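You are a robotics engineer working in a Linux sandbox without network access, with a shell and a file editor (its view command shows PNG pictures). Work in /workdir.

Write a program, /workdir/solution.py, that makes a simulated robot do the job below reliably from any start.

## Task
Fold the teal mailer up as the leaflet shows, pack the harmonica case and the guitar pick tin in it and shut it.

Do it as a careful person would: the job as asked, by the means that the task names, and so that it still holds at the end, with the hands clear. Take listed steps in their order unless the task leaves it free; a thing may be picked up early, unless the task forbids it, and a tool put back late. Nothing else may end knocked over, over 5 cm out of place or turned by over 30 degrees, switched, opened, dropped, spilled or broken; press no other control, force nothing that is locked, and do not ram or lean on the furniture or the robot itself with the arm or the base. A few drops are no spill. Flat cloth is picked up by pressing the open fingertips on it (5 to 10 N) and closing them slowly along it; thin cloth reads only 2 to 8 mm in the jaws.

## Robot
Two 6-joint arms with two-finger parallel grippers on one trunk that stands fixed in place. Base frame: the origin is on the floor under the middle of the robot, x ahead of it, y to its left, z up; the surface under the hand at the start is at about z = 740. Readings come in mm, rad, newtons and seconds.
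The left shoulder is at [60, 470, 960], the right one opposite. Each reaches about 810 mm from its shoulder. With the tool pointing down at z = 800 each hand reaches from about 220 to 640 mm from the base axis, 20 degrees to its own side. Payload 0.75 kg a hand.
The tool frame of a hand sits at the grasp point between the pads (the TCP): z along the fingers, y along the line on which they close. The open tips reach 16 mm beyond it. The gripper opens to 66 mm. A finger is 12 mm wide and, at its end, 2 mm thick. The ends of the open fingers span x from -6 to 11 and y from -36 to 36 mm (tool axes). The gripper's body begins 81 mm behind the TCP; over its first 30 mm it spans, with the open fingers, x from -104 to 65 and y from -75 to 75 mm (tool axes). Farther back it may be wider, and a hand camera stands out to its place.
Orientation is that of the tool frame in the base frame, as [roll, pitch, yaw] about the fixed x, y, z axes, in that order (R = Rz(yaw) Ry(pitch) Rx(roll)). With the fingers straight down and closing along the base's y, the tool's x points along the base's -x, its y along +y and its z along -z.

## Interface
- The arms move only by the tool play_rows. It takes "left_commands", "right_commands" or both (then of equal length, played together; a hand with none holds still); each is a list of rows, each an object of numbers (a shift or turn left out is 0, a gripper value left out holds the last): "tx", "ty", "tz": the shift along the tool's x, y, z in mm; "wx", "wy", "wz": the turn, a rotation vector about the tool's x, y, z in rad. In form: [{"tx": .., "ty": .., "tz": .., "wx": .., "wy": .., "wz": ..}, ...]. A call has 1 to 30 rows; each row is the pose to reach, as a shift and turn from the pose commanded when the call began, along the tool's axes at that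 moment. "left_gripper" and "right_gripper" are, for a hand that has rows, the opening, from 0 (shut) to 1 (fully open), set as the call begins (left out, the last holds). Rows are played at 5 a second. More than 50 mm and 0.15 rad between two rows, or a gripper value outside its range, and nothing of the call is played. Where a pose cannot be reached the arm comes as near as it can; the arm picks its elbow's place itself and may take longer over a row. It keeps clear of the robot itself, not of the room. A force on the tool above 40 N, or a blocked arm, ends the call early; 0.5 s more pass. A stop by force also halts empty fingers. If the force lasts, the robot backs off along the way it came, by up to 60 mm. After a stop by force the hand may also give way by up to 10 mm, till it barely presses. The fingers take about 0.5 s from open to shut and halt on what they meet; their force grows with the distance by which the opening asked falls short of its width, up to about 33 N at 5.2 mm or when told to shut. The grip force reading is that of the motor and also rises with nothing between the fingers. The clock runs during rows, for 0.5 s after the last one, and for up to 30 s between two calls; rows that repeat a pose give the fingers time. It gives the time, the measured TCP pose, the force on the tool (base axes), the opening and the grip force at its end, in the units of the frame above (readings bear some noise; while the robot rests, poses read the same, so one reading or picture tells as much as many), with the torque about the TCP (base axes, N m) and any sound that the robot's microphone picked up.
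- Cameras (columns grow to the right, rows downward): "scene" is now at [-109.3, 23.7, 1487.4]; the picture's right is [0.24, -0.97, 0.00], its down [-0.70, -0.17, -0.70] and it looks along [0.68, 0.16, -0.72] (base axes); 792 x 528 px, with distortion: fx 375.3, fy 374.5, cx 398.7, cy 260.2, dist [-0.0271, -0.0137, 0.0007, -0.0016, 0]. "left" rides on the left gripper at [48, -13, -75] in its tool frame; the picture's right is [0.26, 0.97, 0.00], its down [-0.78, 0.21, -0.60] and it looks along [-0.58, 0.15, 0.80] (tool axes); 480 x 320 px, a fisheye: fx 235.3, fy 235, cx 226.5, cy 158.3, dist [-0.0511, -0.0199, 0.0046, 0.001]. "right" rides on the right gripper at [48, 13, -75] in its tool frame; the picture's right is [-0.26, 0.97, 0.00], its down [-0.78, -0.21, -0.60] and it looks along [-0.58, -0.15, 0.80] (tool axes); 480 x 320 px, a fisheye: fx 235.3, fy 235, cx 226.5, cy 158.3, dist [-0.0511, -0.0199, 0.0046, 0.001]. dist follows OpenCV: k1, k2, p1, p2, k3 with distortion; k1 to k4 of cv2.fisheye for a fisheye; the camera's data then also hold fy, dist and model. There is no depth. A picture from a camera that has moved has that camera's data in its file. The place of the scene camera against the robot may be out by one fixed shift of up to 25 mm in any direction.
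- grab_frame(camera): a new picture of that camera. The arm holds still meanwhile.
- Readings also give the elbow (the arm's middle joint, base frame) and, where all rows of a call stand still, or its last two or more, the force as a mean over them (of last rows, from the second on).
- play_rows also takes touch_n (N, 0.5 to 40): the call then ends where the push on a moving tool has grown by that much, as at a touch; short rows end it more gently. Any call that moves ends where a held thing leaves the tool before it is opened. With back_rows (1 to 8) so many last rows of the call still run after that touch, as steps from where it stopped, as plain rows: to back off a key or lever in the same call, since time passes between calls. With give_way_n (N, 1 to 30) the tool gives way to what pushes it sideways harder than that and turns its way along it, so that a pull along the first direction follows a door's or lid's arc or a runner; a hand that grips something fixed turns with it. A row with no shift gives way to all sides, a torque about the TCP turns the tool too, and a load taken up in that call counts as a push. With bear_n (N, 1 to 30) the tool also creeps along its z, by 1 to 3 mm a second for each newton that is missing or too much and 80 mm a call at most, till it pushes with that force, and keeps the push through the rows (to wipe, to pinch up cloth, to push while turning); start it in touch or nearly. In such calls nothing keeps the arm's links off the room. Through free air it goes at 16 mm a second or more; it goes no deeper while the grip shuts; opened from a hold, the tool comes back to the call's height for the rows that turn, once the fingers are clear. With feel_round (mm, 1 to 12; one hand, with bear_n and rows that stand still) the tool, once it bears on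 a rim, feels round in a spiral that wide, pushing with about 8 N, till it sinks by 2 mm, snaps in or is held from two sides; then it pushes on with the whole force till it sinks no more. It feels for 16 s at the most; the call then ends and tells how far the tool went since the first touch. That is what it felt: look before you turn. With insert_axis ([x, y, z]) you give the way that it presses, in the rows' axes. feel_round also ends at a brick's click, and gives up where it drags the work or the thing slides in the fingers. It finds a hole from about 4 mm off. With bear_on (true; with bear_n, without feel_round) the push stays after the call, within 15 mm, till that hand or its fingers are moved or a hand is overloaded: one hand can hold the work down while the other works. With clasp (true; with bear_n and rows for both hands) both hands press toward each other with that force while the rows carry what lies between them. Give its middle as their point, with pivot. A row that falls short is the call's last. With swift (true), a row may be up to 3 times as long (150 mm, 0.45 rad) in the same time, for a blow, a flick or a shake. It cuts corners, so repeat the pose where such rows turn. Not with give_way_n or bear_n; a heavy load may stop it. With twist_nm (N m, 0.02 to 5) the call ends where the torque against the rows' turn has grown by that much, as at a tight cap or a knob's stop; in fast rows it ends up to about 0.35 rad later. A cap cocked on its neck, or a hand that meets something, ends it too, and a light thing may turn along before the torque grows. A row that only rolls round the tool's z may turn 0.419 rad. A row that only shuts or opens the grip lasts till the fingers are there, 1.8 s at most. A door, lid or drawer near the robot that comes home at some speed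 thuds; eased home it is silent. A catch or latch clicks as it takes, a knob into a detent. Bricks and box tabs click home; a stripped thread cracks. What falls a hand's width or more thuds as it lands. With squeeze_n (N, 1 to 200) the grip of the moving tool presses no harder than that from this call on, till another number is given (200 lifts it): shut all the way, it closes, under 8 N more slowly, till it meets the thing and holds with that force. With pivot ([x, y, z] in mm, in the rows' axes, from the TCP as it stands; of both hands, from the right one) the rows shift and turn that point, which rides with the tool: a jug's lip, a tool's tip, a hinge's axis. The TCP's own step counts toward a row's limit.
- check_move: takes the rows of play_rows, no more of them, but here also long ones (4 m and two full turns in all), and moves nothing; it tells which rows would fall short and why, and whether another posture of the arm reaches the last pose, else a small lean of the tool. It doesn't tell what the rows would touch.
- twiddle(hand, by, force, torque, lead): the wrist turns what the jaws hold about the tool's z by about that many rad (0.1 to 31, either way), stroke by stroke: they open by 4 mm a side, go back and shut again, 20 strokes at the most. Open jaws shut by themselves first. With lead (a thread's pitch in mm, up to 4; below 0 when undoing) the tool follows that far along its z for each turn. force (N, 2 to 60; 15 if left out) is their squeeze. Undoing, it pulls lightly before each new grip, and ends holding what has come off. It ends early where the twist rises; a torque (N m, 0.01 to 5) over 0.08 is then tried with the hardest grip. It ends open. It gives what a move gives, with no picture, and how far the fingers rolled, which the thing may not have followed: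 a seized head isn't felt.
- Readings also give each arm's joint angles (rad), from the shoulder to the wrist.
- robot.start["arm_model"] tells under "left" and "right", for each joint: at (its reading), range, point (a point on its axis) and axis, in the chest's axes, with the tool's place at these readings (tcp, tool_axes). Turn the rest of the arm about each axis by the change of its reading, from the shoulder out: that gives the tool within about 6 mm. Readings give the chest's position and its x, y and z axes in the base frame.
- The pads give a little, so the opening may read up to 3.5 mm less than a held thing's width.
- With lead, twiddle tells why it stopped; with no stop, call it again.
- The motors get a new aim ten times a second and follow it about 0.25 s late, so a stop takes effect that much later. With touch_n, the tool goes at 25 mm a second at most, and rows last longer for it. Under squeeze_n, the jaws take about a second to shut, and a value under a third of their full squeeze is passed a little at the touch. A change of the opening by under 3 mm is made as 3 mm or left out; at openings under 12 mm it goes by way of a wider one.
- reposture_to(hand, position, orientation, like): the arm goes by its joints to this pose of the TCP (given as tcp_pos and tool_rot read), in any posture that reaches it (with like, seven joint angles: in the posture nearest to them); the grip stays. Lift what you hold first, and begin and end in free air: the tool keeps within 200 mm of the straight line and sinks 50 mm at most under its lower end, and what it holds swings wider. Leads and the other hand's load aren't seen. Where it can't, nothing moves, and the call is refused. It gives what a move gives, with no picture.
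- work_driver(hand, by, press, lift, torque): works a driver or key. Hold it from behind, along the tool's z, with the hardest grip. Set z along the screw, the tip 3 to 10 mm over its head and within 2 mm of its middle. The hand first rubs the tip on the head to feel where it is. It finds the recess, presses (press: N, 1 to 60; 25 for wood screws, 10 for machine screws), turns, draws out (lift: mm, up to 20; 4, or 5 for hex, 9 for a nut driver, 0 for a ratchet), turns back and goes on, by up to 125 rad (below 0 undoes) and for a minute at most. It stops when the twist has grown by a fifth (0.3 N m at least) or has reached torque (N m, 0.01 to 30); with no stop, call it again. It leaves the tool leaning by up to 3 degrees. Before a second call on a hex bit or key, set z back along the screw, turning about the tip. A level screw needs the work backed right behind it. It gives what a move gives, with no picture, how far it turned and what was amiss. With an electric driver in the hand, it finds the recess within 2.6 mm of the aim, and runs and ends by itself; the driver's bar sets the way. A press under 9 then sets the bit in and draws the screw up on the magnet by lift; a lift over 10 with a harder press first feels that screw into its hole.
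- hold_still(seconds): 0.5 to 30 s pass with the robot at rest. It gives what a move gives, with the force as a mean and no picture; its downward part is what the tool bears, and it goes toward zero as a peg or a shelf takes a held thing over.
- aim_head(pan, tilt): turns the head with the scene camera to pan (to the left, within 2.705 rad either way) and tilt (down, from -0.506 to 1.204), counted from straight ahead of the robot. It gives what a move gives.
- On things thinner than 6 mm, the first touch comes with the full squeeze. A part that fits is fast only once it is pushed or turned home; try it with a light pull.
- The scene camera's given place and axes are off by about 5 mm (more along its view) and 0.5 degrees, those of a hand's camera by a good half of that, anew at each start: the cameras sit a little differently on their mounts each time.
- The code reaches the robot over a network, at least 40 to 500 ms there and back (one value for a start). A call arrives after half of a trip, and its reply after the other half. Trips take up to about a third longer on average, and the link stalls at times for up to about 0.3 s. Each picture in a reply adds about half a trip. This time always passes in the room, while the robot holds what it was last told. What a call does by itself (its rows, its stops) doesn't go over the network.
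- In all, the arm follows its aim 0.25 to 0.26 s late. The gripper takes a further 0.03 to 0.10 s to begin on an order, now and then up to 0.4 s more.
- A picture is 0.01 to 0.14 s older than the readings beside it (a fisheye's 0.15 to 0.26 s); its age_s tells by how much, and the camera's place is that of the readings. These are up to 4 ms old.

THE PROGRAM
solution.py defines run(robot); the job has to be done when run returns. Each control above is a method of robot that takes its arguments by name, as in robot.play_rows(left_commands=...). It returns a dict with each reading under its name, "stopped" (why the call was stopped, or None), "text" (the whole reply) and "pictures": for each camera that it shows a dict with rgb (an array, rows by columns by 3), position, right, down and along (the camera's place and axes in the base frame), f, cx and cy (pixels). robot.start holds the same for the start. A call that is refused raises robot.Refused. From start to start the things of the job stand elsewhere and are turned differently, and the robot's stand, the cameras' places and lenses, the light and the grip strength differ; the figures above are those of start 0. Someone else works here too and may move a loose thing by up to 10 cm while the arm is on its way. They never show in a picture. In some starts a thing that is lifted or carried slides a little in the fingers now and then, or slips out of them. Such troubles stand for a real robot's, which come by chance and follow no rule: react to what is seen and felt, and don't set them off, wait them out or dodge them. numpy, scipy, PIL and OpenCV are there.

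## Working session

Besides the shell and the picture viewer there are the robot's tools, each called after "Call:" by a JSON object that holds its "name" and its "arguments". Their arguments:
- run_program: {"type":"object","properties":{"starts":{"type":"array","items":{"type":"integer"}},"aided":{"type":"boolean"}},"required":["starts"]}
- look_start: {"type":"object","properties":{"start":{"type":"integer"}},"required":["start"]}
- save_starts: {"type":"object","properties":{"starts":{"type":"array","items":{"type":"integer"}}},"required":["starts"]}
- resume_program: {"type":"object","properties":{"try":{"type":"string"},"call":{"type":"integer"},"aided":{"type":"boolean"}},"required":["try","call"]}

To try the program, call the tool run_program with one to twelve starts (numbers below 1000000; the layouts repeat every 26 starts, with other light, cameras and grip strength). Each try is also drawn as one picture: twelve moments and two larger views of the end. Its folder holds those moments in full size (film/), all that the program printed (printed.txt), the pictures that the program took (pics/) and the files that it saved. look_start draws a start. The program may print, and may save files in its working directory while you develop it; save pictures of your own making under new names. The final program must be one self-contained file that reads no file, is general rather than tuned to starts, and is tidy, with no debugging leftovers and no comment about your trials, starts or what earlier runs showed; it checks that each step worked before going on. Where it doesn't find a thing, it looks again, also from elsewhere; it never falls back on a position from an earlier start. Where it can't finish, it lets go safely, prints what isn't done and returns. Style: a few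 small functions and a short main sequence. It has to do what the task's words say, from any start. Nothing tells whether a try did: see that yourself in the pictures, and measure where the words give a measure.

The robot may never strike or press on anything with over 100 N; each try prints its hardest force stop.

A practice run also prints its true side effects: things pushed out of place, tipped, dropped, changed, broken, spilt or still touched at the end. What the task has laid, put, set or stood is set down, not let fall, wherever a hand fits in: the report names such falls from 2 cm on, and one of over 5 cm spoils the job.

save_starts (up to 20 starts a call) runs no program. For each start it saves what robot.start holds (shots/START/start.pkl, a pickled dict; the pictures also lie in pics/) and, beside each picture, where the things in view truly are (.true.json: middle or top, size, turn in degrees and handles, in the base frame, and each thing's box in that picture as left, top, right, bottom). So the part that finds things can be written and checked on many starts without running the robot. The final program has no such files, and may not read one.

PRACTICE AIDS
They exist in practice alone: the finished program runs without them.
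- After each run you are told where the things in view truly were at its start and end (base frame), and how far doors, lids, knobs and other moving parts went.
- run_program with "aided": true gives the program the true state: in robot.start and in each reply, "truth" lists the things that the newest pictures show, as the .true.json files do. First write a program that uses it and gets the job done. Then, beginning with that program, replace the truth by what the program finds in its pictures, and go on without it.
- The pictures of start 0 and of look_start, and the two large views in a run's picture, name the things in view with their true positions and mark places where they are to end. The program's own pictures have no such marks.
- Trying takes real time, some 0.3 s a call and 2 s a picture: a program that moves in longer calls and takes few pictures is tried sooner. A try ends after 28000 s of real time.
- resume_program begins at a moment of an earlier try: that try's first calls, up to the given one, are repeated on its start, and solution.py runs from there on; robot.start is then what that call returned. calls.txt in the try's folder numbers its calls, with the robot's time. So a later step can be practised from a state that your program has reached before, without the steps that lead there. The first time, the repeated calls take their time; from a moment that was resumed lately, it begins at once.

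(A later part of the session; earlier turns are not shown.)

```bash
cd /workdir && for s in 1 6 8 21; do ./tr 049_start$s 'tuck the flap' 'flap:(24|25|26|27|28|29|31)' | head -9 | cut -c1-150; done
```

```text
== 049_start1 t=1165
 1062 tuck_flap:24 l -6,-34,118 lag -15,-11,5 F 1,-1,3 w66.0 [ 1,-1,-1] FL 61
 1064 tuck_flap:25 l 2,-28,122 lag -32,-17,-2 F 2,-1,2 w45.6 [-6,2,3] rw 72 lw 69
 1066 tuck_flap:25 [-7,2,3] FL 59
 1069 tuck_flap:26 l 13,-28,107 lag -31,-17,-8 F -3,9,12 w48.0 [-7,2,3] rw 68 LI 16 FL 83
 1070 tuck_flap:27 l 11,-29,107 lag -30,-16,-7 F 3,9,17 w48.4 [-7,2,3] 
 1072 tuck_flap:27 l 9,-30,106 lag -27,-15,-7 F 7,12,16 w49.6 [-6,2,3] 
 1074 tuck_flap:27 l 8,-30,106 lag -27,-15,-7 F 7,14,18 w49.9 [-6,1,3] 
 1076 tuck_flap:28 l 6,-30,105 lag 0,0,0 F -2,1,3 w48.0 r -26,76,68 lag 0,-0,0 F 1,0,0 w0.0 [-8,2,1] rw 73 LI 19
== 049_start6 t=994
 !! 176 MISHAP fold the back wall: Mishap("the mailer doesn't slide")
 967 tuck_flap:24 l -7,-38,122 lag -11,-7,3 F -0,-2,4 w65.9 [1,1,1] lw 86 LI 31 FL 114 rw 86
 968 tuck_flap:25 l -7,-34,121 lag -20,-11,1 F 4,-7,1 w46.8 [1,1,1] FL 120
 970 tuck_flap:26 l 4,-35,103 lag -21,-10,-2 F -2,4,3 w46.8 [1,1,1] FL 134
 971 tuck_flap:27 l 3,-36,103 lag -20,-9,-2 F 1,4,3 w47.2 [1,1,1] 
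 972 tuck_flap:27 l 2,-35,103 lag -19,-10,-2 F 1,7,3 w47.6 [1,1,1] 
 974 tuck_flap:27 l 1,-36,103 lag -18,-9,-2 F 8,2,6 w47.6 [1,1,1] 
 975 tuck_flap:28 l -49,-54,90 lag 25,9,-9 F 1,-0,2 w45.2 [1,1,1] LI 69 FL 104
== 049_start8 t=1054
 976 tuck_flap:24 l -2,-34,121 lag -16,-11,5 F 1,-2,2 w65.6 [ 4,1,-0] lw 68
 977 tuck_flap:25 l 2,-28,121 lag -29,-17,2 F 6,-5,-2 w46.0 [-1,2,2] 
 980 tuck_flap:26 l 12,-31,109 lag -28,-14,-7 F -3,7,9 w47.2 [-1,2,2] rw 67 LI 16 FL 79
 981 tuck_flap:27 l 12,-31,108 lag -28,-14,-7 F 0,10,12 w47.3 [-1,2,2] 
 983 tuck_flap:27 l 9,-32,108 lag -26,-13,-6 F 3,13,14 w48.2 [-0,2,2] rw 70
 984 tuck_flap:27 l 9,-33,107 lag -25,-12,-6 F 5,14,14 w48.5 [-0,2,2] 
 986 tuck_flap:28 l 7,-30,104 lag 0,0,0 F -0,2,1 w47.5 r -24,78,67 lag 0,-0,0 F -1,1,2 w0.0 [-3,2,3] rw 74 LI 20 lt 94 FL 84
 !! 986 MISHAP tuck the flap in: Mishap('stopped in row 7 (left hand): the arm was blocked; the commanded pose is now the measured one')
== 049_start21 t=1308
 !! 65 MISHAP move the harmonica case aside: Mishap('stopped in row 12 (left hand): the held thing left the tool; the commanded pose is now the measur
 !! 523 REFUSED reposture_to it found no way there; nothing moved
 1266 tuck_flap:24 l -4,-32,121 lag -16,-13,4 F -0,-1,3 w66.0 [ 3,-0,0] rw 72 FL 60
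 1268 tuck_flap:25 l 5,-27,124 lag -34,-18,-3 F 10,-10,1 w43.5 [-2,3,0] lw 68 LI 17
 1271 tuck_flap:26 l 14,-30,114 lag -32,-15,-14 F -4,10,14 w45.9 [-2,3,0] FL 77
 1273 tuck_flap:27 l 14,-30,114 lag -33,-15,-14 F -3,16,20 w45.9 [-2,3,0] 
 1275 tuck_flap:27 l 14,-31,114 lag -32,-14,-14 F -0,17,23 w45.9 [-2,3,0] 
 1277 tuck_flap:27 l 12,-31,114 lag -30,-14,-13 F 0,18,23 w45.9 [-2,3,0] 
```

```bash
cd /workdir && ls && wc -l f/*.py
```

```text
__pycache__
an1.py
an10.py
an2.py
an3.py
an4.py
an5.py
an6.py
an7.py
an8.py
an9.py
build
d1.py
d2.py
design.py
dr
dry.py
dry2.py
ed.py
exp
f
f048
flat.py
geo.py
hist
last
mk
pics
rect.py
rep
replay.py
res
runs
shots
solution.py
src
start0
t1.py
t10.py
t11.py
t12.py
t13.py
t14.py
t2.py
t3.py
t4.py
t5.py
t6.py
t7.py
t8.py
t9.py
tr
track.pkl
v
vt.py
  131 f/a_kin.py
  108 f/b_model.py
  215 f/c_vision.py
  309 f/d_arms.py
  653 f/e_steps.py
   44 f/g_main.py
   70 f/z_dev.py
 1530 total
```

```bash
cd /workdir && cat f/e_steps.py
```

```text
# ---------------------------------------------------------------- getting ready

WORK_X = 412  # where the mailer is folded: within reach, and clear of the robot's base plate
PLATE_X = 185
PARKING = np.array([420, 425])  # where an item waits: off the hands' way, and well behind the table's edge
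SURVEY = [(340, 240, 90, 30, 30, -80), (340, 90, 130, -10, -20, -120), (420, 50, 110, -40, -10, 10),
          (350, 30, 190, 30, 70, 80), (380, 300, 160, -20, 50, 120)]
LOOKOUTS = [spot([390, 420, 170], lean(10, 0, -20)), spot([290, 370, 170], lean(20, 0, -20)), spot([400, 260, 170], lean(5, 5, -20))]


def survey(job):
    """Look at the flat blank from several sides, to learn its place and the errors of arms and cameras."""
    job.robot.aim_head(pan=0.0, tilt=0.95)
    job.both.home()
    before, shots = search_mailer(job.view("scene"), {}, 0), []
    for name, hand in job.hands.items():
        for T in [spot(s[:3], lean(*s[3:])) for s in SURVEY] + [HOME]:
            hand.swing(T, ROOM)
            shots.append((name, hand.arm.joints, job.view(name)))
    scene = job.view("scene")
    place = search_mailer(scene, {}, 0)
    if (np.abs(place - before) > [7, 7, 0.05]).any():
        raise Mishap("the mailer has moved")
    place, offsets, errors = fit_robot(scene, shots, place)
    scene.place = moved(scene.place, errors["scene"])
    if support([scene], place, {}) @ [1, -3] < 80:
        raise Mishap("no flat mailer is seen")
    job.place, job.camera_errors = place, errors
    for name, arm in job.arms.items():
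        arm.offsets = offsets[name]
    job.wait(0.5)
    job.both.relax()


def locate(hand, item):
    """The item's place, as the head sees it, or else a hand from above its side of the table."""
    job = hand.job
    place = find_item(job.view("scene"), item)
    for seeker in (hand, job.hands[OTHER[hand.name]]):
        for T in LOOKOUTS:
            if place is None:
                seeker.swing(T, ROOM)
                place = find_item(job.view(seeker.name), item)
        if place is None or seeker is not hand:
            seeker.home()
    if place is None:
        raise Mishap(f"the {item} isn't seen")
    return place


def grasp_pose(arm, place, height):
    """The most upright grasp across the item that is in reach and keeps the hand's body off the base plate."""
    body = [(18, 75, -85), (18, -75, -85), (-27, 75, -85), (-27, -75, -85), (60, 0, -80), (-104, 0, -110)]
    grasps = []
    for spin in (0, 180):
        for tilt in range(-40, 41, 10):
            T = on_table(*place) @ spot([0, 0, height], lean(tilt, 0, spin))
            q = inverse(arm.s, T, EASY_WRIST)
            if q is not None and inverse(arm.s, raised(T, 110), q) is not None:
                crowding = max(0, PLATE_X + 45 - apply(T, body)[:, 0].min())
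                grasps.append((abs(tilt) + 2 * crowding + 5 * abs(q[5] + 0.5), T))
    if not grasps:
        raise Mishap(f"the {arm.name} hand can't reach the item")
    return min(grasps, key=lambda grasp: grasp[0])[1]


def pick(hand, item, place):
    """Take hold of the item where it lies. Gives the tool's pose in the item's frame."""
    job, arm, (_, width, height) = hand.job, hand.arm, ITEMS[item][1]
    hand.grip(66)
    for _ in range(3):
        job.swing(arm, raised(grasp_pose(arm, place, height - 11), 70))
        guess, place = place, find_item(job.view(hand.name), item)
        if place is None:
            hand.home()
            place = locate(hand, item)
        if np.linalg.norm((place - guess)[:2]) < 15:
            break
    T = grasp_pose(arm, place, height - 11)
    if (np.abs(twist(arm.aim, raised(T, 70))) > [20] * 3 + [0.3] * 3).any():
        job.swing(arm, raised(T, 70))
    job.go({arm: [raised(T, 22)]})
    job.go({arm: [T]}, step=10)
    hand.grip(0, squeeze=20)
    if abs(arm.width - width) > 5:
        raise Mishap(f"the {item} isn't in the fingers")
    job.carrier, job.picked_at, held = hand.name, T, inv(on_table(*place)) @ arm.tool
    return pose(p=[0, -apply(held, TIP)[1], 0]) @ held


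def park(hand, item):
    """Carry the item, just above the table, to where the hands won't sweep."""
    job, arm = hand.job, hand.arm
    place = locate(hand, item)
    if np.linalg.norm(place[:2] - PARKING * [1, arm.s]) < 40:
        return hand.home()
    pick(hand, item, place)
    start = arm.aim
    end = pose(p=[*(PARKING * [1, arm.s] - apply(start, TIP)[:2]), 0]) @ start
    job.go({arm: [raised(start, 16), raised(end, 16)]}, step=15)
    job.go({arm: [raised(end, 2)]}, step=5)
    hand.release(20)
    job.go({arm: [raised(end, 90)]})
    if find_item(job.view(hand.name), item) is None:
        raise Mishap(f"the {item} isn't where it was put")
    hand.home()


def slide(job, goal, spots, stance=(12, -25), press=5):
    """Press on the mailer with both hands, each at the handiest of these spots, and slide it to the goal (x, y, yaw)."""
    def over(arm, place, height=0):
        x, y, z = apply(on_table(*place), contacts[arm])
        R = lean(np.interp(x, [300, 400], [8, -14]), *stance)
        return arm.mirror @ spot([x, arm.s * y, z + height], R) @ arm.mirror

    job.let_go()
    contacts = {arm: min(([u, arm.s * v, z] for u, v, z in spots), key=lambda p: abs(apply(job.frame, p)[0] - 360) + 0.6 * abs(p[0]))
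                for arm in job.arms.values()}
    job.both.grip(0)
    for arm in contacts:
        job.swing(arm, over(arm, job.place, 60))
    job.go({arm: [over(arm, job.place, 9)] for arm in contacts})
    job.go({arm: [over(arm, job.place, -1)] for arm in contacts}, step=4)
    job.both.stay([0, 0, -6], wait=1)
    job.both.relax()
    contacts = {arm: apply(inv(job.frame) @ arm.tool, TIP) for arm in contacts}
    job.both.stay([0, 0, -press], wait=press // 2)
    path = np.linspace(job.place, goal, 3 + int(np.linalg.norm((goal - job.place) * [1, 1, 200]) / 10))
    tips = {arm: np.array([apply(on_table(*place), point) for place in path]) for arm, point in contacts.items()}
    job.play({arm: [over(arm, place) for place in path] for arm in contacts},
             {arm: 2 * unit(np.diff(tips[arm], axis=0, prepend=tips[arm][:1])) - [0, 0, 5] for arm in contacts})
    job.place = goal
    job.both.insist()
    job.both.stay(wait=1)
    job.both.back_off(60)
    job.both.home()
    job.look()


def square(job, x=WORK_X, slack=1.0):
    """Have the mailer lie straight, this far ahead."""
    for leeway in (1, 1, 1, 1.5, 1.5):
        if (np.abs(job.place - [x, 0, 0]) < max(slack, leeway) * np.array([11, 25, 0.07])).all():
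            return
        flat_ears = [(u, 108, 3) for u, wall in ((-85, "front"), (85, "back")) if job.angles[wall] < 10]
        slide(job, np.array([x, 0.0, 0.0]), [(0, 125, 3), *flat_ears])
    raise Mishap("the mailer doesn't slide")


# ---------------------------------------------------------------- folding
# A crease that is held bent for some seconds keeps about this share of the bend, so walls are bent well past upright.

KEPT = 0.575


def spring(panel, angle, rest):
    """The moment (N mm) that holds a crease at this angle."""
    _, (du, _), _, outline = PANELS[panel]
    return 0.042 * np.ptp(outline, axis=0)[abs(du)] * max(0, angle - max(rest, 0.52 * angle - 2))


def bend(hand, panel, start, peak, point, tool, across=0, yielding=lambda angle: {}):
    """Push a panel round its crease to the peak angle, hold it there and ease it back.

    At each angle, the fingertip bears on the panel at point(angle), the tool is turned as tool(angle),
    and other creases give way as yielding(angle).
    """
    _, (du, dv), crease, _ = PANELS[hand.named(panel)]

    def sweep(angles, rest):
        frames = [hand.panel(panel, {panel: a, **yielding(a)}) for a in angles]
        hand.follow([spot(apply(M, point(a)), tool(a), across) for a, M in zip(angles, frames)],
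                    [M[:3, 2] * spring(hand.named(panel), a, rest) / (np.dot(point(a), [du, abs(dv), 0]) - crease)
                     for a, M in zip(angles, frames)])

    sweep(steps(start, peak), hand.angle(panel))
    rest = hand.job.angles[hand.named(panel)] = max(hand.angle(panel), KEPT * peak)
    hand.job.wait(5)
    sweep(steps(peak, rest - 14), rest)


def flick(hand, panel, edge, creases, peak, force):
    """Lift a flat panel's free edge by friction: bear on it with a fingertip and follow its arc."""
    def frame(angle):
        return hand.panel(panel, {**dict.fromkeys(NAMES[1:], 0), **dict.fromkeys(creases, angle / len(creases))})

    def at(angle, out=0, z=0):
        return spot(apply(frame(angle), edge + [0, out, z]) + found, lean(0, 8), 33)

    found, angles = 0, [1, 3, 7, *steps(7, peak, 8)]
    hand.swing(at(0, 4, 45))
    hand.go(at(0, 4, 10), grip=66)
    hand.go(at(0, 4, -0.7), step=4)
    hand.relax()
    found = (hand.tip(33) - edge) * [1, 0, 1]
    hand.go(at(0), push=[0, -force, -1], step=10, wait=2)
    hand.relax()
    found = hand.tip(33) - edge
    hand.follow([at(a) for a in angles], [-force * frame(a)[:3, 1] for a in angles])
    hand.go(at(peak, 15, 0.5), step=16)


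def get_under(hand, panel, u, v, creases, peak, force):
    """Slip the outer fingertip under the flat panel whose edge is at (u, v)."""
    def at(out, z, tilt):
        return spot([u, v + out, z], lean(0, tilt), 33)

    for tries in range(3):
        if tries != 1 or sum(map(hand.angle, creases)) < 7:
            flick(hand, panel, np.array([u, v, 0]), creases, peak, force)
        hand.go(at(8, 22, 35), at(6, 8, 52))
        hand.go(at(6, 2.5, 54), step=4)
        hand.go(at(-20, 3, 58), push=[0, -1.5, 0.5], step=6)
        if hand.tip(33)[1] < v - 8:
            return
        hand.go(at(6, 3, 52), at(20, 25, 45), step=15)
        hand.job.look(hand.named(panel))
    raise Mishap(f"the finger doesn't get under the {hand.named(panel)}")


def raise_wall(hand, wall, peak):
    """Lift the front or back wall off the table by way of its ear, and pinch the ear straight again."""
    def at(angle, width=66):
        M = hand.panel(wall, {wall: angle})
        point = [d * np.interp(angle, [4, 30], [100, 108]), np.interp(angle, [4, 20], [90, 72]), 0]
        swivel = -d * np.interp(angle, [10, 45], [0, 29 - 9 * d])
        return M @ spot(point, about("z", np.radians(swivel)) @ lean(0, np.interp(angle, [4, 40, 60, 80], [58, 86, 86, 96])), width / 2)

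    def push(angle):
        return hand.panel(wall, {wall: angle})[:3, 2] * spring(wall, angle, 0) / 54

    job, d, ear = hand.job, PANELS[wall][1][0], hand.named(wall + " ear")
    get_under(hand, ear, 88 * d, 134, [ear], 36, 6)
    hand.go(at(4), push=[0, -1.5, 1], step=7)
    angles = steps(4, peak - 12)
    hand.follow(list(map(at, angles)), list(map(push, angles)))
    for width in (44, 22, 0):
        hand.go(at(peak - width / 6, width), push=0.8 * push(peak), step=15, grip=width)
    job.angles.update({wall: KEPT * peak, ear: 3})
    job.wait(3)
    hand.grip(66)
    hand.go(*map(at, steps(peak - 30, KEPT * peak - 12)), step=15)
    hand.back_off(75)
    hand.home()
    job.look(wall, ear)


def expect(job, panel, low, high):
    if not low <= job.angles[panel] <= high:
        raise Mishap(f"the {panel} stands at {job.angles[panel]:.0f} degrees")


def expect_card(hand, panel):
    if not 1 < hand.arm.width < 7:
        raise Mishap(f"the {panel} isn't in the fingers")


def fold_back(job):
    """Lift the back wall, then bend it over by the lid, which stays upright and so ends leaning back."""
    def pinch(back, lid, v=66):
        M = hand.panel("lid", {"back": back, "lid": lid})
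        return M @ spot([174, v, MID], about("z", -0.24) @ lean(0, np.interp(back, [35, 62], [72, 90])))

    def drive(backs, lids, back_rest, lid_rest):
        hand.follow(list(map(pinch, backs, lids)),
                    [hand.panel("back", {"back": a})[:3, 2] * (spring("back", a, back_rest) + spring("lid", -b, -lid_rest)) / 65
                     for a, b in zip(backs, lids)])

    hand = job.hands["left"]
    if job.angles["back"] < 30:
        square(job, np.clip(free_depth(job.view("scene")) - 300, 322, WORK_X))
        crowded = job.place[0] < 365
        job.hold("right", [-22 if crowded else 0, 20, 3], lean(-3, 15, -45) if crowded else lean(-20, 15, 0))
        raise_wall(hand, "back", 82)
        expect(job, "back", 30, 95)
    square(job, WORK_X - 4, slack=1.1)
    job.hold("right", [-25, 20, 3], lean(-31, 22, 25))
    back, lid = job.angles["back"], job.angles["lid"]
    hand.swing(pinch(back, lid, 165))
    hand.go(pinch(back, lid), pinch(max(back, 62), lid), step=15, grip=66)
    hand.grip(0)
    expect_card(hand, "lid")
    backs = np.r_[steps(max(back, 62), 150), steps(150, 161, 2.5)]
    drive(backs, np.minimum(lid, 75 - backs), back, lid)
    job.angles.update({"back": 89, "lid": -47, "left back ear": -43, "right back ear": -43})
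    job.wait(8)
    backs = steps(161, 94)
    drive(backs, np.interp(backs, [94, 161], [-48, -86]), 94, -48)
    hand.grip(40)
    hand.back_off(100)
    hand.home()
    job.look("left back ear", "right back ear")
    expect(job, "back", 84, 100)


def fold_front(job):
    """Lift the front wall, then bend it over with the shut fingers."""
    def point(angle):
        return [-110, 41, np.interp(angle, [45, 80], [-6, 0])]

    def tool(angle):
        return lean(*(np.interp(angle, [40, 140], ends) for ends in ((-18, -43), (11, 25), (-17, -29))))

    hand = job.hands["left"]
    square(job, slack=1.3)
    if job.angles["front"] < 30:
        job.hold("right", [0, 25, 3], lean(-8, 14, 10))
        raise_wall(hand, "front", 92)
        expect(job, "front", 30, 95)
    job.hold("right", [31, 45, 3], lean(-18, 2), push=[-2, 0, -16])
    start = job.angles["front"] - 12
    T = spot(apply(hand.panel("front", {"front": start}), point(start + 12)), tool(start + 12))
    hand.swing(backed(T, 70))
    hand.go(T, step=20, grip=0)
    bend(hand, "front", start, 147, point, tool)
    job.angles.update({"left front ear": -37, "right front ear": -37})
    hand.back_off(70)
    hand.home()
    job.look("left front ear", "right front ear")
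    expect(job, "front", 82, 100)


def fold_ear(hand, wall):
    """Sweep an ear round with one finger and crimp it flat against its wall, which the other finger backs."""
    def at(out, inward, width, rise=5, roll=12 * (wall == "back")):
        R = about("y", np.radians(roll)) @ about("z", -0.47 * d) @ lean(0, 90, 90 - 90 * d)
        return M @ spot([d * (75 + rise), 85 + out, MID + inward], R, -d * width / 2)

    def push(angle):
        return M[:3, :3] @ [0, -sind(angle), cosd(angle)] * spring(ear, angle, start) / 50

    job, ear, d = hand.job, hand.named(wall + " ear"), PANELS[wall][1][0]
    if job.angles[ear] >= 88:
        return
    square(job, slack=1.5)
    steady(hand)
    M, start = hand.panel(wall), job.angles[ear]
    behind = 48 * sind(min(start, 0)) - 20
    hand.swing(at(85, behind, 0, 25))
    hand.go(at(26, behind, 0, 4), step=20, grip=0)
    hand.go(at(28, behind / 2 - 10, 0, 2), at(33, -20, 0, 0), push=0.7 * push(0), step=10)
    hand.grip(50)
    angles = steps(8, 80, 9)
    hand.follow([at(38 * cosd(a), 38 * sind(a), 50, min(7, a / 5)) for a in angles], [push(a) + [0, 0, 1.5] for a in angles])
    hand.insist()
    hand.go(at(-10, 40, 50), push=push(100), step=7)
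    hand.grip(36, squeeze=15)
    hand.go(at(-20, 35, 36), at(-30, 36, 36), push=push(135) * [0.3, 0.6, 0], step=7)
    for width in (26, 16):
        hand.go(at(-30, width - 2, width), step=9, grip=width)
    hand.go(at(-29, 5, 6, roll=0), step=9, wait=12, grip=0)
    crimped = 4.5 < hand.arm.width < 9
    job.angles[ear] = 100
    for width in (14, 22, 30, 38):
        hand.go(at(-29, width + 1, width), step=9, grip=width)
    hand.go(at(-15, 41, 40), at(20, 41, 40), at(70, 41, 40, 25), step=12)
    hand.home()
    job.look(ear)
    expect(job, ear, 70 if crimped else 88, 120)


def steady(hand):
    """Have the other hand hold the mailer down in the middle."""
    hand.job.hold(OTHER[hand.name], [0, 15, 3], lean(-14, 10, 6))


def raise_side(hand):
    """Lift a side's long flap and bend it up. The pinch covers its inner crease, so that the one beside it breaks first."""
    def at(outer, top, width=0, v=152):
        return hand.panel("top", {"outer": outer, "top": top}) @ spot([0, v, MID], lean(0, 90), width / 2)

    def push(outer):
        return hand.panel("outer", {"outer": outer})[:3, 2] * min(3, outer / 12)

    job = hand.job
    if hand.angle("outer") > 38:
        return
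    steady(hand)
    get_under(hand, "inner", 0, 224, ["top", "inner"], 68, 5)
    hand.go(at(6, 26, 32, 196), push=[0, -1, 1], step=8, grip=32)
    hand.go(at(18, 20, 32), push=[0, -1, 1], step=7)
    hand.go(at(18, 20, 14), push=[0, -0.5, 1], step=6, grip=14)
    hand.insist(4)
    hand.go(at(18, 20), step=6, wait=2, grip=0)
    expect_card(hand, hand.named("inner"))
    hand.follow([at(20 - top / 10, top) for top in steps(20, 78)], np.zeros(3))
    job.wait(1)
    angles = steps(12, 87, 4)
    hand.follow([at(a, 91 - 1.07 * a) for a in angles], list(map(push, angles)))
    hand.insist(6)
    job.angles.update({hand.named("outer"): 50, hand.named("top"): 12, hand.named("inner"): 5})
    job.wait(3)
    hand.go(at(68, 5), at(50, 12), step=6)
    hand.grip(26)
    hand.back_off(90)
    hand.home()
    job.look(hand.named("outer"))
    expect(job, hand.named("outer"), 35, 80)


def fold_sides(job):
    """With both hands, stand the outer walls up, turn the inner walls in over the ears and click their tabs home."""
    def at(v, z, tilt, width):
        return spot([-8, v, z], lean(-8, tilt), width / 2)

    hands = job.both
    way_in = [at(200, 42, 65, 55), at(140, 42, 65, 55), at(98, 48, 60, 55), at(95, 48, 15, 55), at(95, 38, 15, 55)]
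    job.let_go()
    job.look()
    hands.grip(55)
    hands.swing(at(225, 60, 65, 55))
    hands.go(way_in[0])
    hands.go(*way_in[1:3], push=[0, -3, 0], step=12)
    hands.go(*way_in[3:], push=[0, -2, -4], step=8)
    hands.go(at(95, 38, 12, 32), push=[0, -2, -4], step=6, wait=1, grip=32)
    for _ in range(2):
        hands.go(at(93, 20, 8, 32), at(94, 6, 6, 32), push=[0, -2, -2], step=6, grip=32)
        hands.go(at(89, 14, 5, 10), step=6, wait=4, grip=0)
        for hand in job.hands.values():
            if hand.arm.width > 13:  # its tabs stick on the base: rock the inner finger up
                hand.go(at(89, 12, 14, 20), at(89, 14, 5, 10), step=2, wait=2)
        hands.grip(0, squeeze=16)
        hands.go(at(88, 8, 3, 10), push=[0, 0, -10], step=2, wait=14)
        hands.stay(wait=2)
        if job.clicks >= 4:
            break
    thickness = max(arm.width for arm in hands.arms)
    for name in SIDE:
        job.angles = with_side(job.angles, name, LOCKED)
    hands.grip(20)
    hands.go(at(95, 24, 8, 36), step=6, grip=36)
    hands.go(at(97, 48, 15, 55), step=8, grip=55)
    hands.go(*way_in[2::-1], step=15)
    hands.home()
    job.look()
    for name in SIDE:
        expect(job, name + " inner", 80, 100)
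    if thickness > 11.5:
        raise Mishap("an inner wall is short of its slots")


def seat_sides(job):
    """Press on the side walls' tops, so that the tabs sit fast, and draw the mailer a little nearer."""
    slide(job, np.array([WORK_X - 14, 0.0, 0.0]), [(0, 77, 68)], stance=(56, 0), press=16)


def drive_flap(hand, peak, rest):
    """Pinch the tuck flap from the side, bring lid and flap to the peak angles, and let them go at their rest angles."""
    def pinch(angles, v=55):
        return hand.panel("flap", dict(zip(("lid", "flap"), angles))) @ spot([266, v, MID], lean(0, 90, 180))

    job = hand.job
    start = job.angles["lid"], job.angles["flap"]
    hand.swing(pinch(start, 150))
    hand.grip(30)
    hand.go(pinch(start), step=20)
    hand.grip(0)
    expect_card(hand, "flap")
    hand.go(*map(pinch, np.linspace(start, peak, 20)), step=15)
    hand.insist()
    job.angles["lid"], job.angles["flap"] = rest
    job.wait(4)
    hand.go(*map(pinch, np.linspace(peak, rest, 10)), step=15)
    hand.grip(22)
    hand.back_off(95)
    hand.home()
    job.look("lid", "flap")


def fold_flap(hand):
    steady(hand)
    lid = hand.angle("lid")
    drive_flap(hand, (lid - 15, 106), (lid, 56))
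    expect(hand.job, "flap", 42, 75)


def fold_wing(hand):
    """Bend a lid wing forward with the finger that is behind it."""
    def yielding(angle):
        return {"back": np.interp(angle, [0, 10], [back, 90]), "lid": lid + np.interp(angle, [0, 15, 40, 70, 102], [0, 8, 14, 13, 8])}

    steady(hand)
    R, back, lid = hand.panel("lid")[:3, :3] @ lean(0, 86), hand.angle("back"), hand.angle("lid")
    T = spot(apply(hand.panel("wing"), [166, 115, -14]), R, 33)
    hand.swing(backed(T, 50))
    hand.go(T, step=20)
    bend(hand, "wing", hand.angle("wing") - 10, 104, lambda angle: [166, 115, 0], lambda angle: R, 33, yielding)
    hand.back_off(70)
    hand.home()
    hand.job.look(hand.named("wing"))
    expect(hand.job, hand.named("wing"), 40, 80)


# ---------------------------------------------------------------- packing and shutting
# The items lie side by side. The tin goes in at the middle and is pushed to the front; the harmonica case
# goes in behind it, tilted to keep the fingers off the back wall. For each: (u, v) of its front edge, and the tilt.

BEDS = {"guitar pick tin": (-19, -32, -4), "harmonica case": (12.5, 15, -22)}


def look_inside(hand, item):
    """The u of the item's front and rear edges in the mailer and the v of its middle, or None."""
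    hand.swing(spot([-10, 35, 105], lean(-5, -8, -90)))
    hand.grip(66)
    return find_packed(hand.job.view(hand.name), item, hand.job.frame)


def find_inside(hand, item):
    extent = look_inside(hand, item)
    if extent is None:
        raise Mishap(f"the {item} isn't seen in the mailer")
    return extent


def put_in(hand, item):
    job, arm, (u, v, tilt), width = hand.job, hand.arm, BEDS[item], ITEMS[item][1][1]
    held = pick(hand, item, locate(hand, item))
    bed = pose(about("y", np.radians(tilt)), [u, v, 5]) @ pose(p=[width / 2, 0, 0])
    T = max((bed @ pose(about("z", yaw)) @ held for yaw in (np.pi / 2, -np.pi / 2)), key=lambda T: arm.s * T[1, 0])
    job.go({arm: [raised(arm.aim, 20), job.frame @ pose(p=[-30, 220 * arm.s, 22]) @ T]}, step=20)
    job.look()
    job.go({arm: [job.frame @ pose(p=by) @ T for by in ([-30, 200 * arm.s, 80], [-30, 0, 80], [tilt, 0, 70], [0, 0, 28])]}, step=20)
    job.go({arm: [job.frame @ T]}, step=7)
    hand.release()
    hand.back_off(90)


def pack(hand, item):
    hand.job.let_go()
    if look_inside(hand, item) is None:
        hand.home()
        put_in(hand, item)
        find_inside(hand, item)
    hand.home()
    hand.job.look()


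def push_forward(hand, item):
    """Push the item toward the front wall, leaving room for the tuck flap."""
    _, rear, v = find_inside(hand, item)
    end = rear + 5.5
    for _ in range(3):
        if rear > 3:
            end -= rear
            behind = spot([min(38, rear + 14), hand.arm.s * v, 12], lean(-18, 0, -90))
            ahead = spot([max(end, -3), hand.arm.s * v, 12], lean(-5, 0, -90))
            hand.grip(0)
            hand.go(raised(behind, 80), raised(behind, 25))
            hand.go(behind, ahead, step=5)
            hand.go(pose(p=[6, 0, 12]) @ ahead, pose(p=[-12, 0, 90]) @ ahead, step=19)
            _, rear, v = find_inside(hand, item)
    hand.home()
    hand.job.look()
    if rear > 6:
        raise Mishap(f"the {item} doesn't slide forward")


def raise_lid(hand):
    job, flap = hand.job, hand.angle("flap")
    job.hold(OTHER[hand.name], [-35, 80, 68], lean(-5, 58))
    drive_flap(hand, (26, flap + 12), (4, flap))
    job.let_go()
    expect(job, "lid", -15, 30)


def tuck_wings(job):
    """With one finger of each hand pressing a wing in and the other behind the lid, lower the lid until the wings are inside."""
    def at(lid, wing, width):
        point = apply(hands.panel("wing", {"lid": lid, "wing": wing}), [195, 108, 0])
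        return spot(point, hands.panel("lid", {"lid": lid})[:3, :3] @ lean(0, 115, 180), width / 2)

    def push(lid, wing):
        return (hands.panel("wing", {"lid": lid, "wing": wing})[:3, 2] * spring("left wing", wing, rest) / 31
                + hands.panel("lid", {"lid": lid})[:3, 2] * (1 + spring("lid", lid, start) / 148) * (lid > start))

    hands = job.both
    job.look()
    start, rest = job.angles["lid"], min(job.angles["left wing"], job.angles["right wing"], 68)
    hands.grip(52)
    hands.swing(backed(at(start, rest - 15, 52), 45))
    hands.go(at(start, rest - 15, 52), step=20)
    wings, lids = steps(rest - 15, 103, 7), steps(start, 57, 4)
    hands.follow([at(start, wing, 52) for wing in wings], [push(start, wing) for wing in wings])
    hands.go(at(start, 103, 36), push=push(start, 103), step=4, grip=36)
    hands.follow([at(lid, 103, 36) for lid in lids], [push(lid, 103) for lid in lids])
    job.wait(6)
    hands.go(backed(at(53, 88, 36), 8), step=5)
    hands.go(*(backed(at(lid, 84, 36), 8) for lid in steps(53, 26, 9)), step=5)
    job.angles.update({"lid": 23, "left wing": 81, "right wing": 81})
    hands.back_off(70)
    hands.home()
    job.look("lid")
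    expect(job, "lid", 14, 55)


def tuck_flap(hand):
    """Take the lid's front corner between the open fingers: one bends the flap in behind the front wall, one lowers the lid."""
    def on_flap(lid, flap, width):
        point = apply(hand.panel("flap", {"lid": lid, "flap": flap}), [264, -45, 0])
        return spot(point, tool(max(20, lid - 30)), -width / 2)

    def on_lid(lid, width):
        return spot(apply(hand.panel("lid", {"lid": lid}), [185, -45, 0]), tool(10), width / 2)

    def tool(tilt):
        return about("y", np.radians(-tilt)) @ lean(0, 22, -90)

    def push(lid, flap):
        return (hand.panel("flap", {"lid": lid, "flap": flap})[:3, 2] * min(5, spring("flap", flap, rest) / 41)
                + hand.panel("lid", {"lid": lid})[:3, 2] * np.interp(lid, [42, 60], [0, 4]))

    def sweep(path, width):
        hand.follow([on_flap(*angles, width) for angles in path], [push(*angles) for angles in path])

    job = hand.job
    job.hold(OTHER[hand.name], [-20, 83, 68], lean(-5, 58), push=[-2, 0, -16])
    start, rest = job.angles["lid"], job.angles["flap"]
    hand.swing(raised(backed(on_flap(start, rest - 15, 66), 20), 25))
    hand.go(on_flap(start, rest - 15, 66), step=20)
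    sweep([(start, rest - 7), *np.linspace((start, rest), (42, 92), 12)], 66)
    hand.go(on_flap(42, 92, 46), push=push(42, 92), step=6, grip=46)
    sweep(np.linspace((42, 92), (49, 117), 7), 46)
    hand.insist(10)
    hand.follow([on_flap(lid, 116, 46) for lid in steps(49, 64, 2)], hand.arm.push @ job.frame[:3, :3] + push(60, 116) - push(49, 117))
    hand.go(on_lid(66, 46), push=[0, 0, -4], step=5)
    hand.go(on_lid(67, 66), push=[0, 0, -4], step=6, grip=66)
    hand.follow([on_lid(lid, 66) for lid in steps(67, 90, 2)], [0, 0, -8])
    hand.stay([0, 0, -14], wait=5)
    job.angles.update({"lid": 90, "flap": 90, "left wing": 90, "right wing": 90})
    hand.stay(wait=1)
    hand.back_off(70)
    hand.home()
    job.let_go()
    job.look("lid", "flap")
    expect(job, "lid", 70, 100)


def press_lid(job):
    hand, R = job.hands["left"], lean(-15, 12, -25)
    angles = steps(job.angles["lid"] - 10, 90, 3)
    path = [spot(apply(hand.panel("lid", {"lid": a}), [207, 0, 0]), R) for a in angles]
    hand.swing(raised(path[0], 30))
    hand.follow(path, [[0, 0, -min(7, k)] for k in range(len(path))])
    hand.stay([0, 0, -17], wait=3)
    job.angles.update(lid=90, flap=90)
    job.wait(4)
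    hand.stay(wait=1)
    hand.back_off(70)
    hand.home()
    job.look("lid")
    expect(job, "lid", 84, 100)
```

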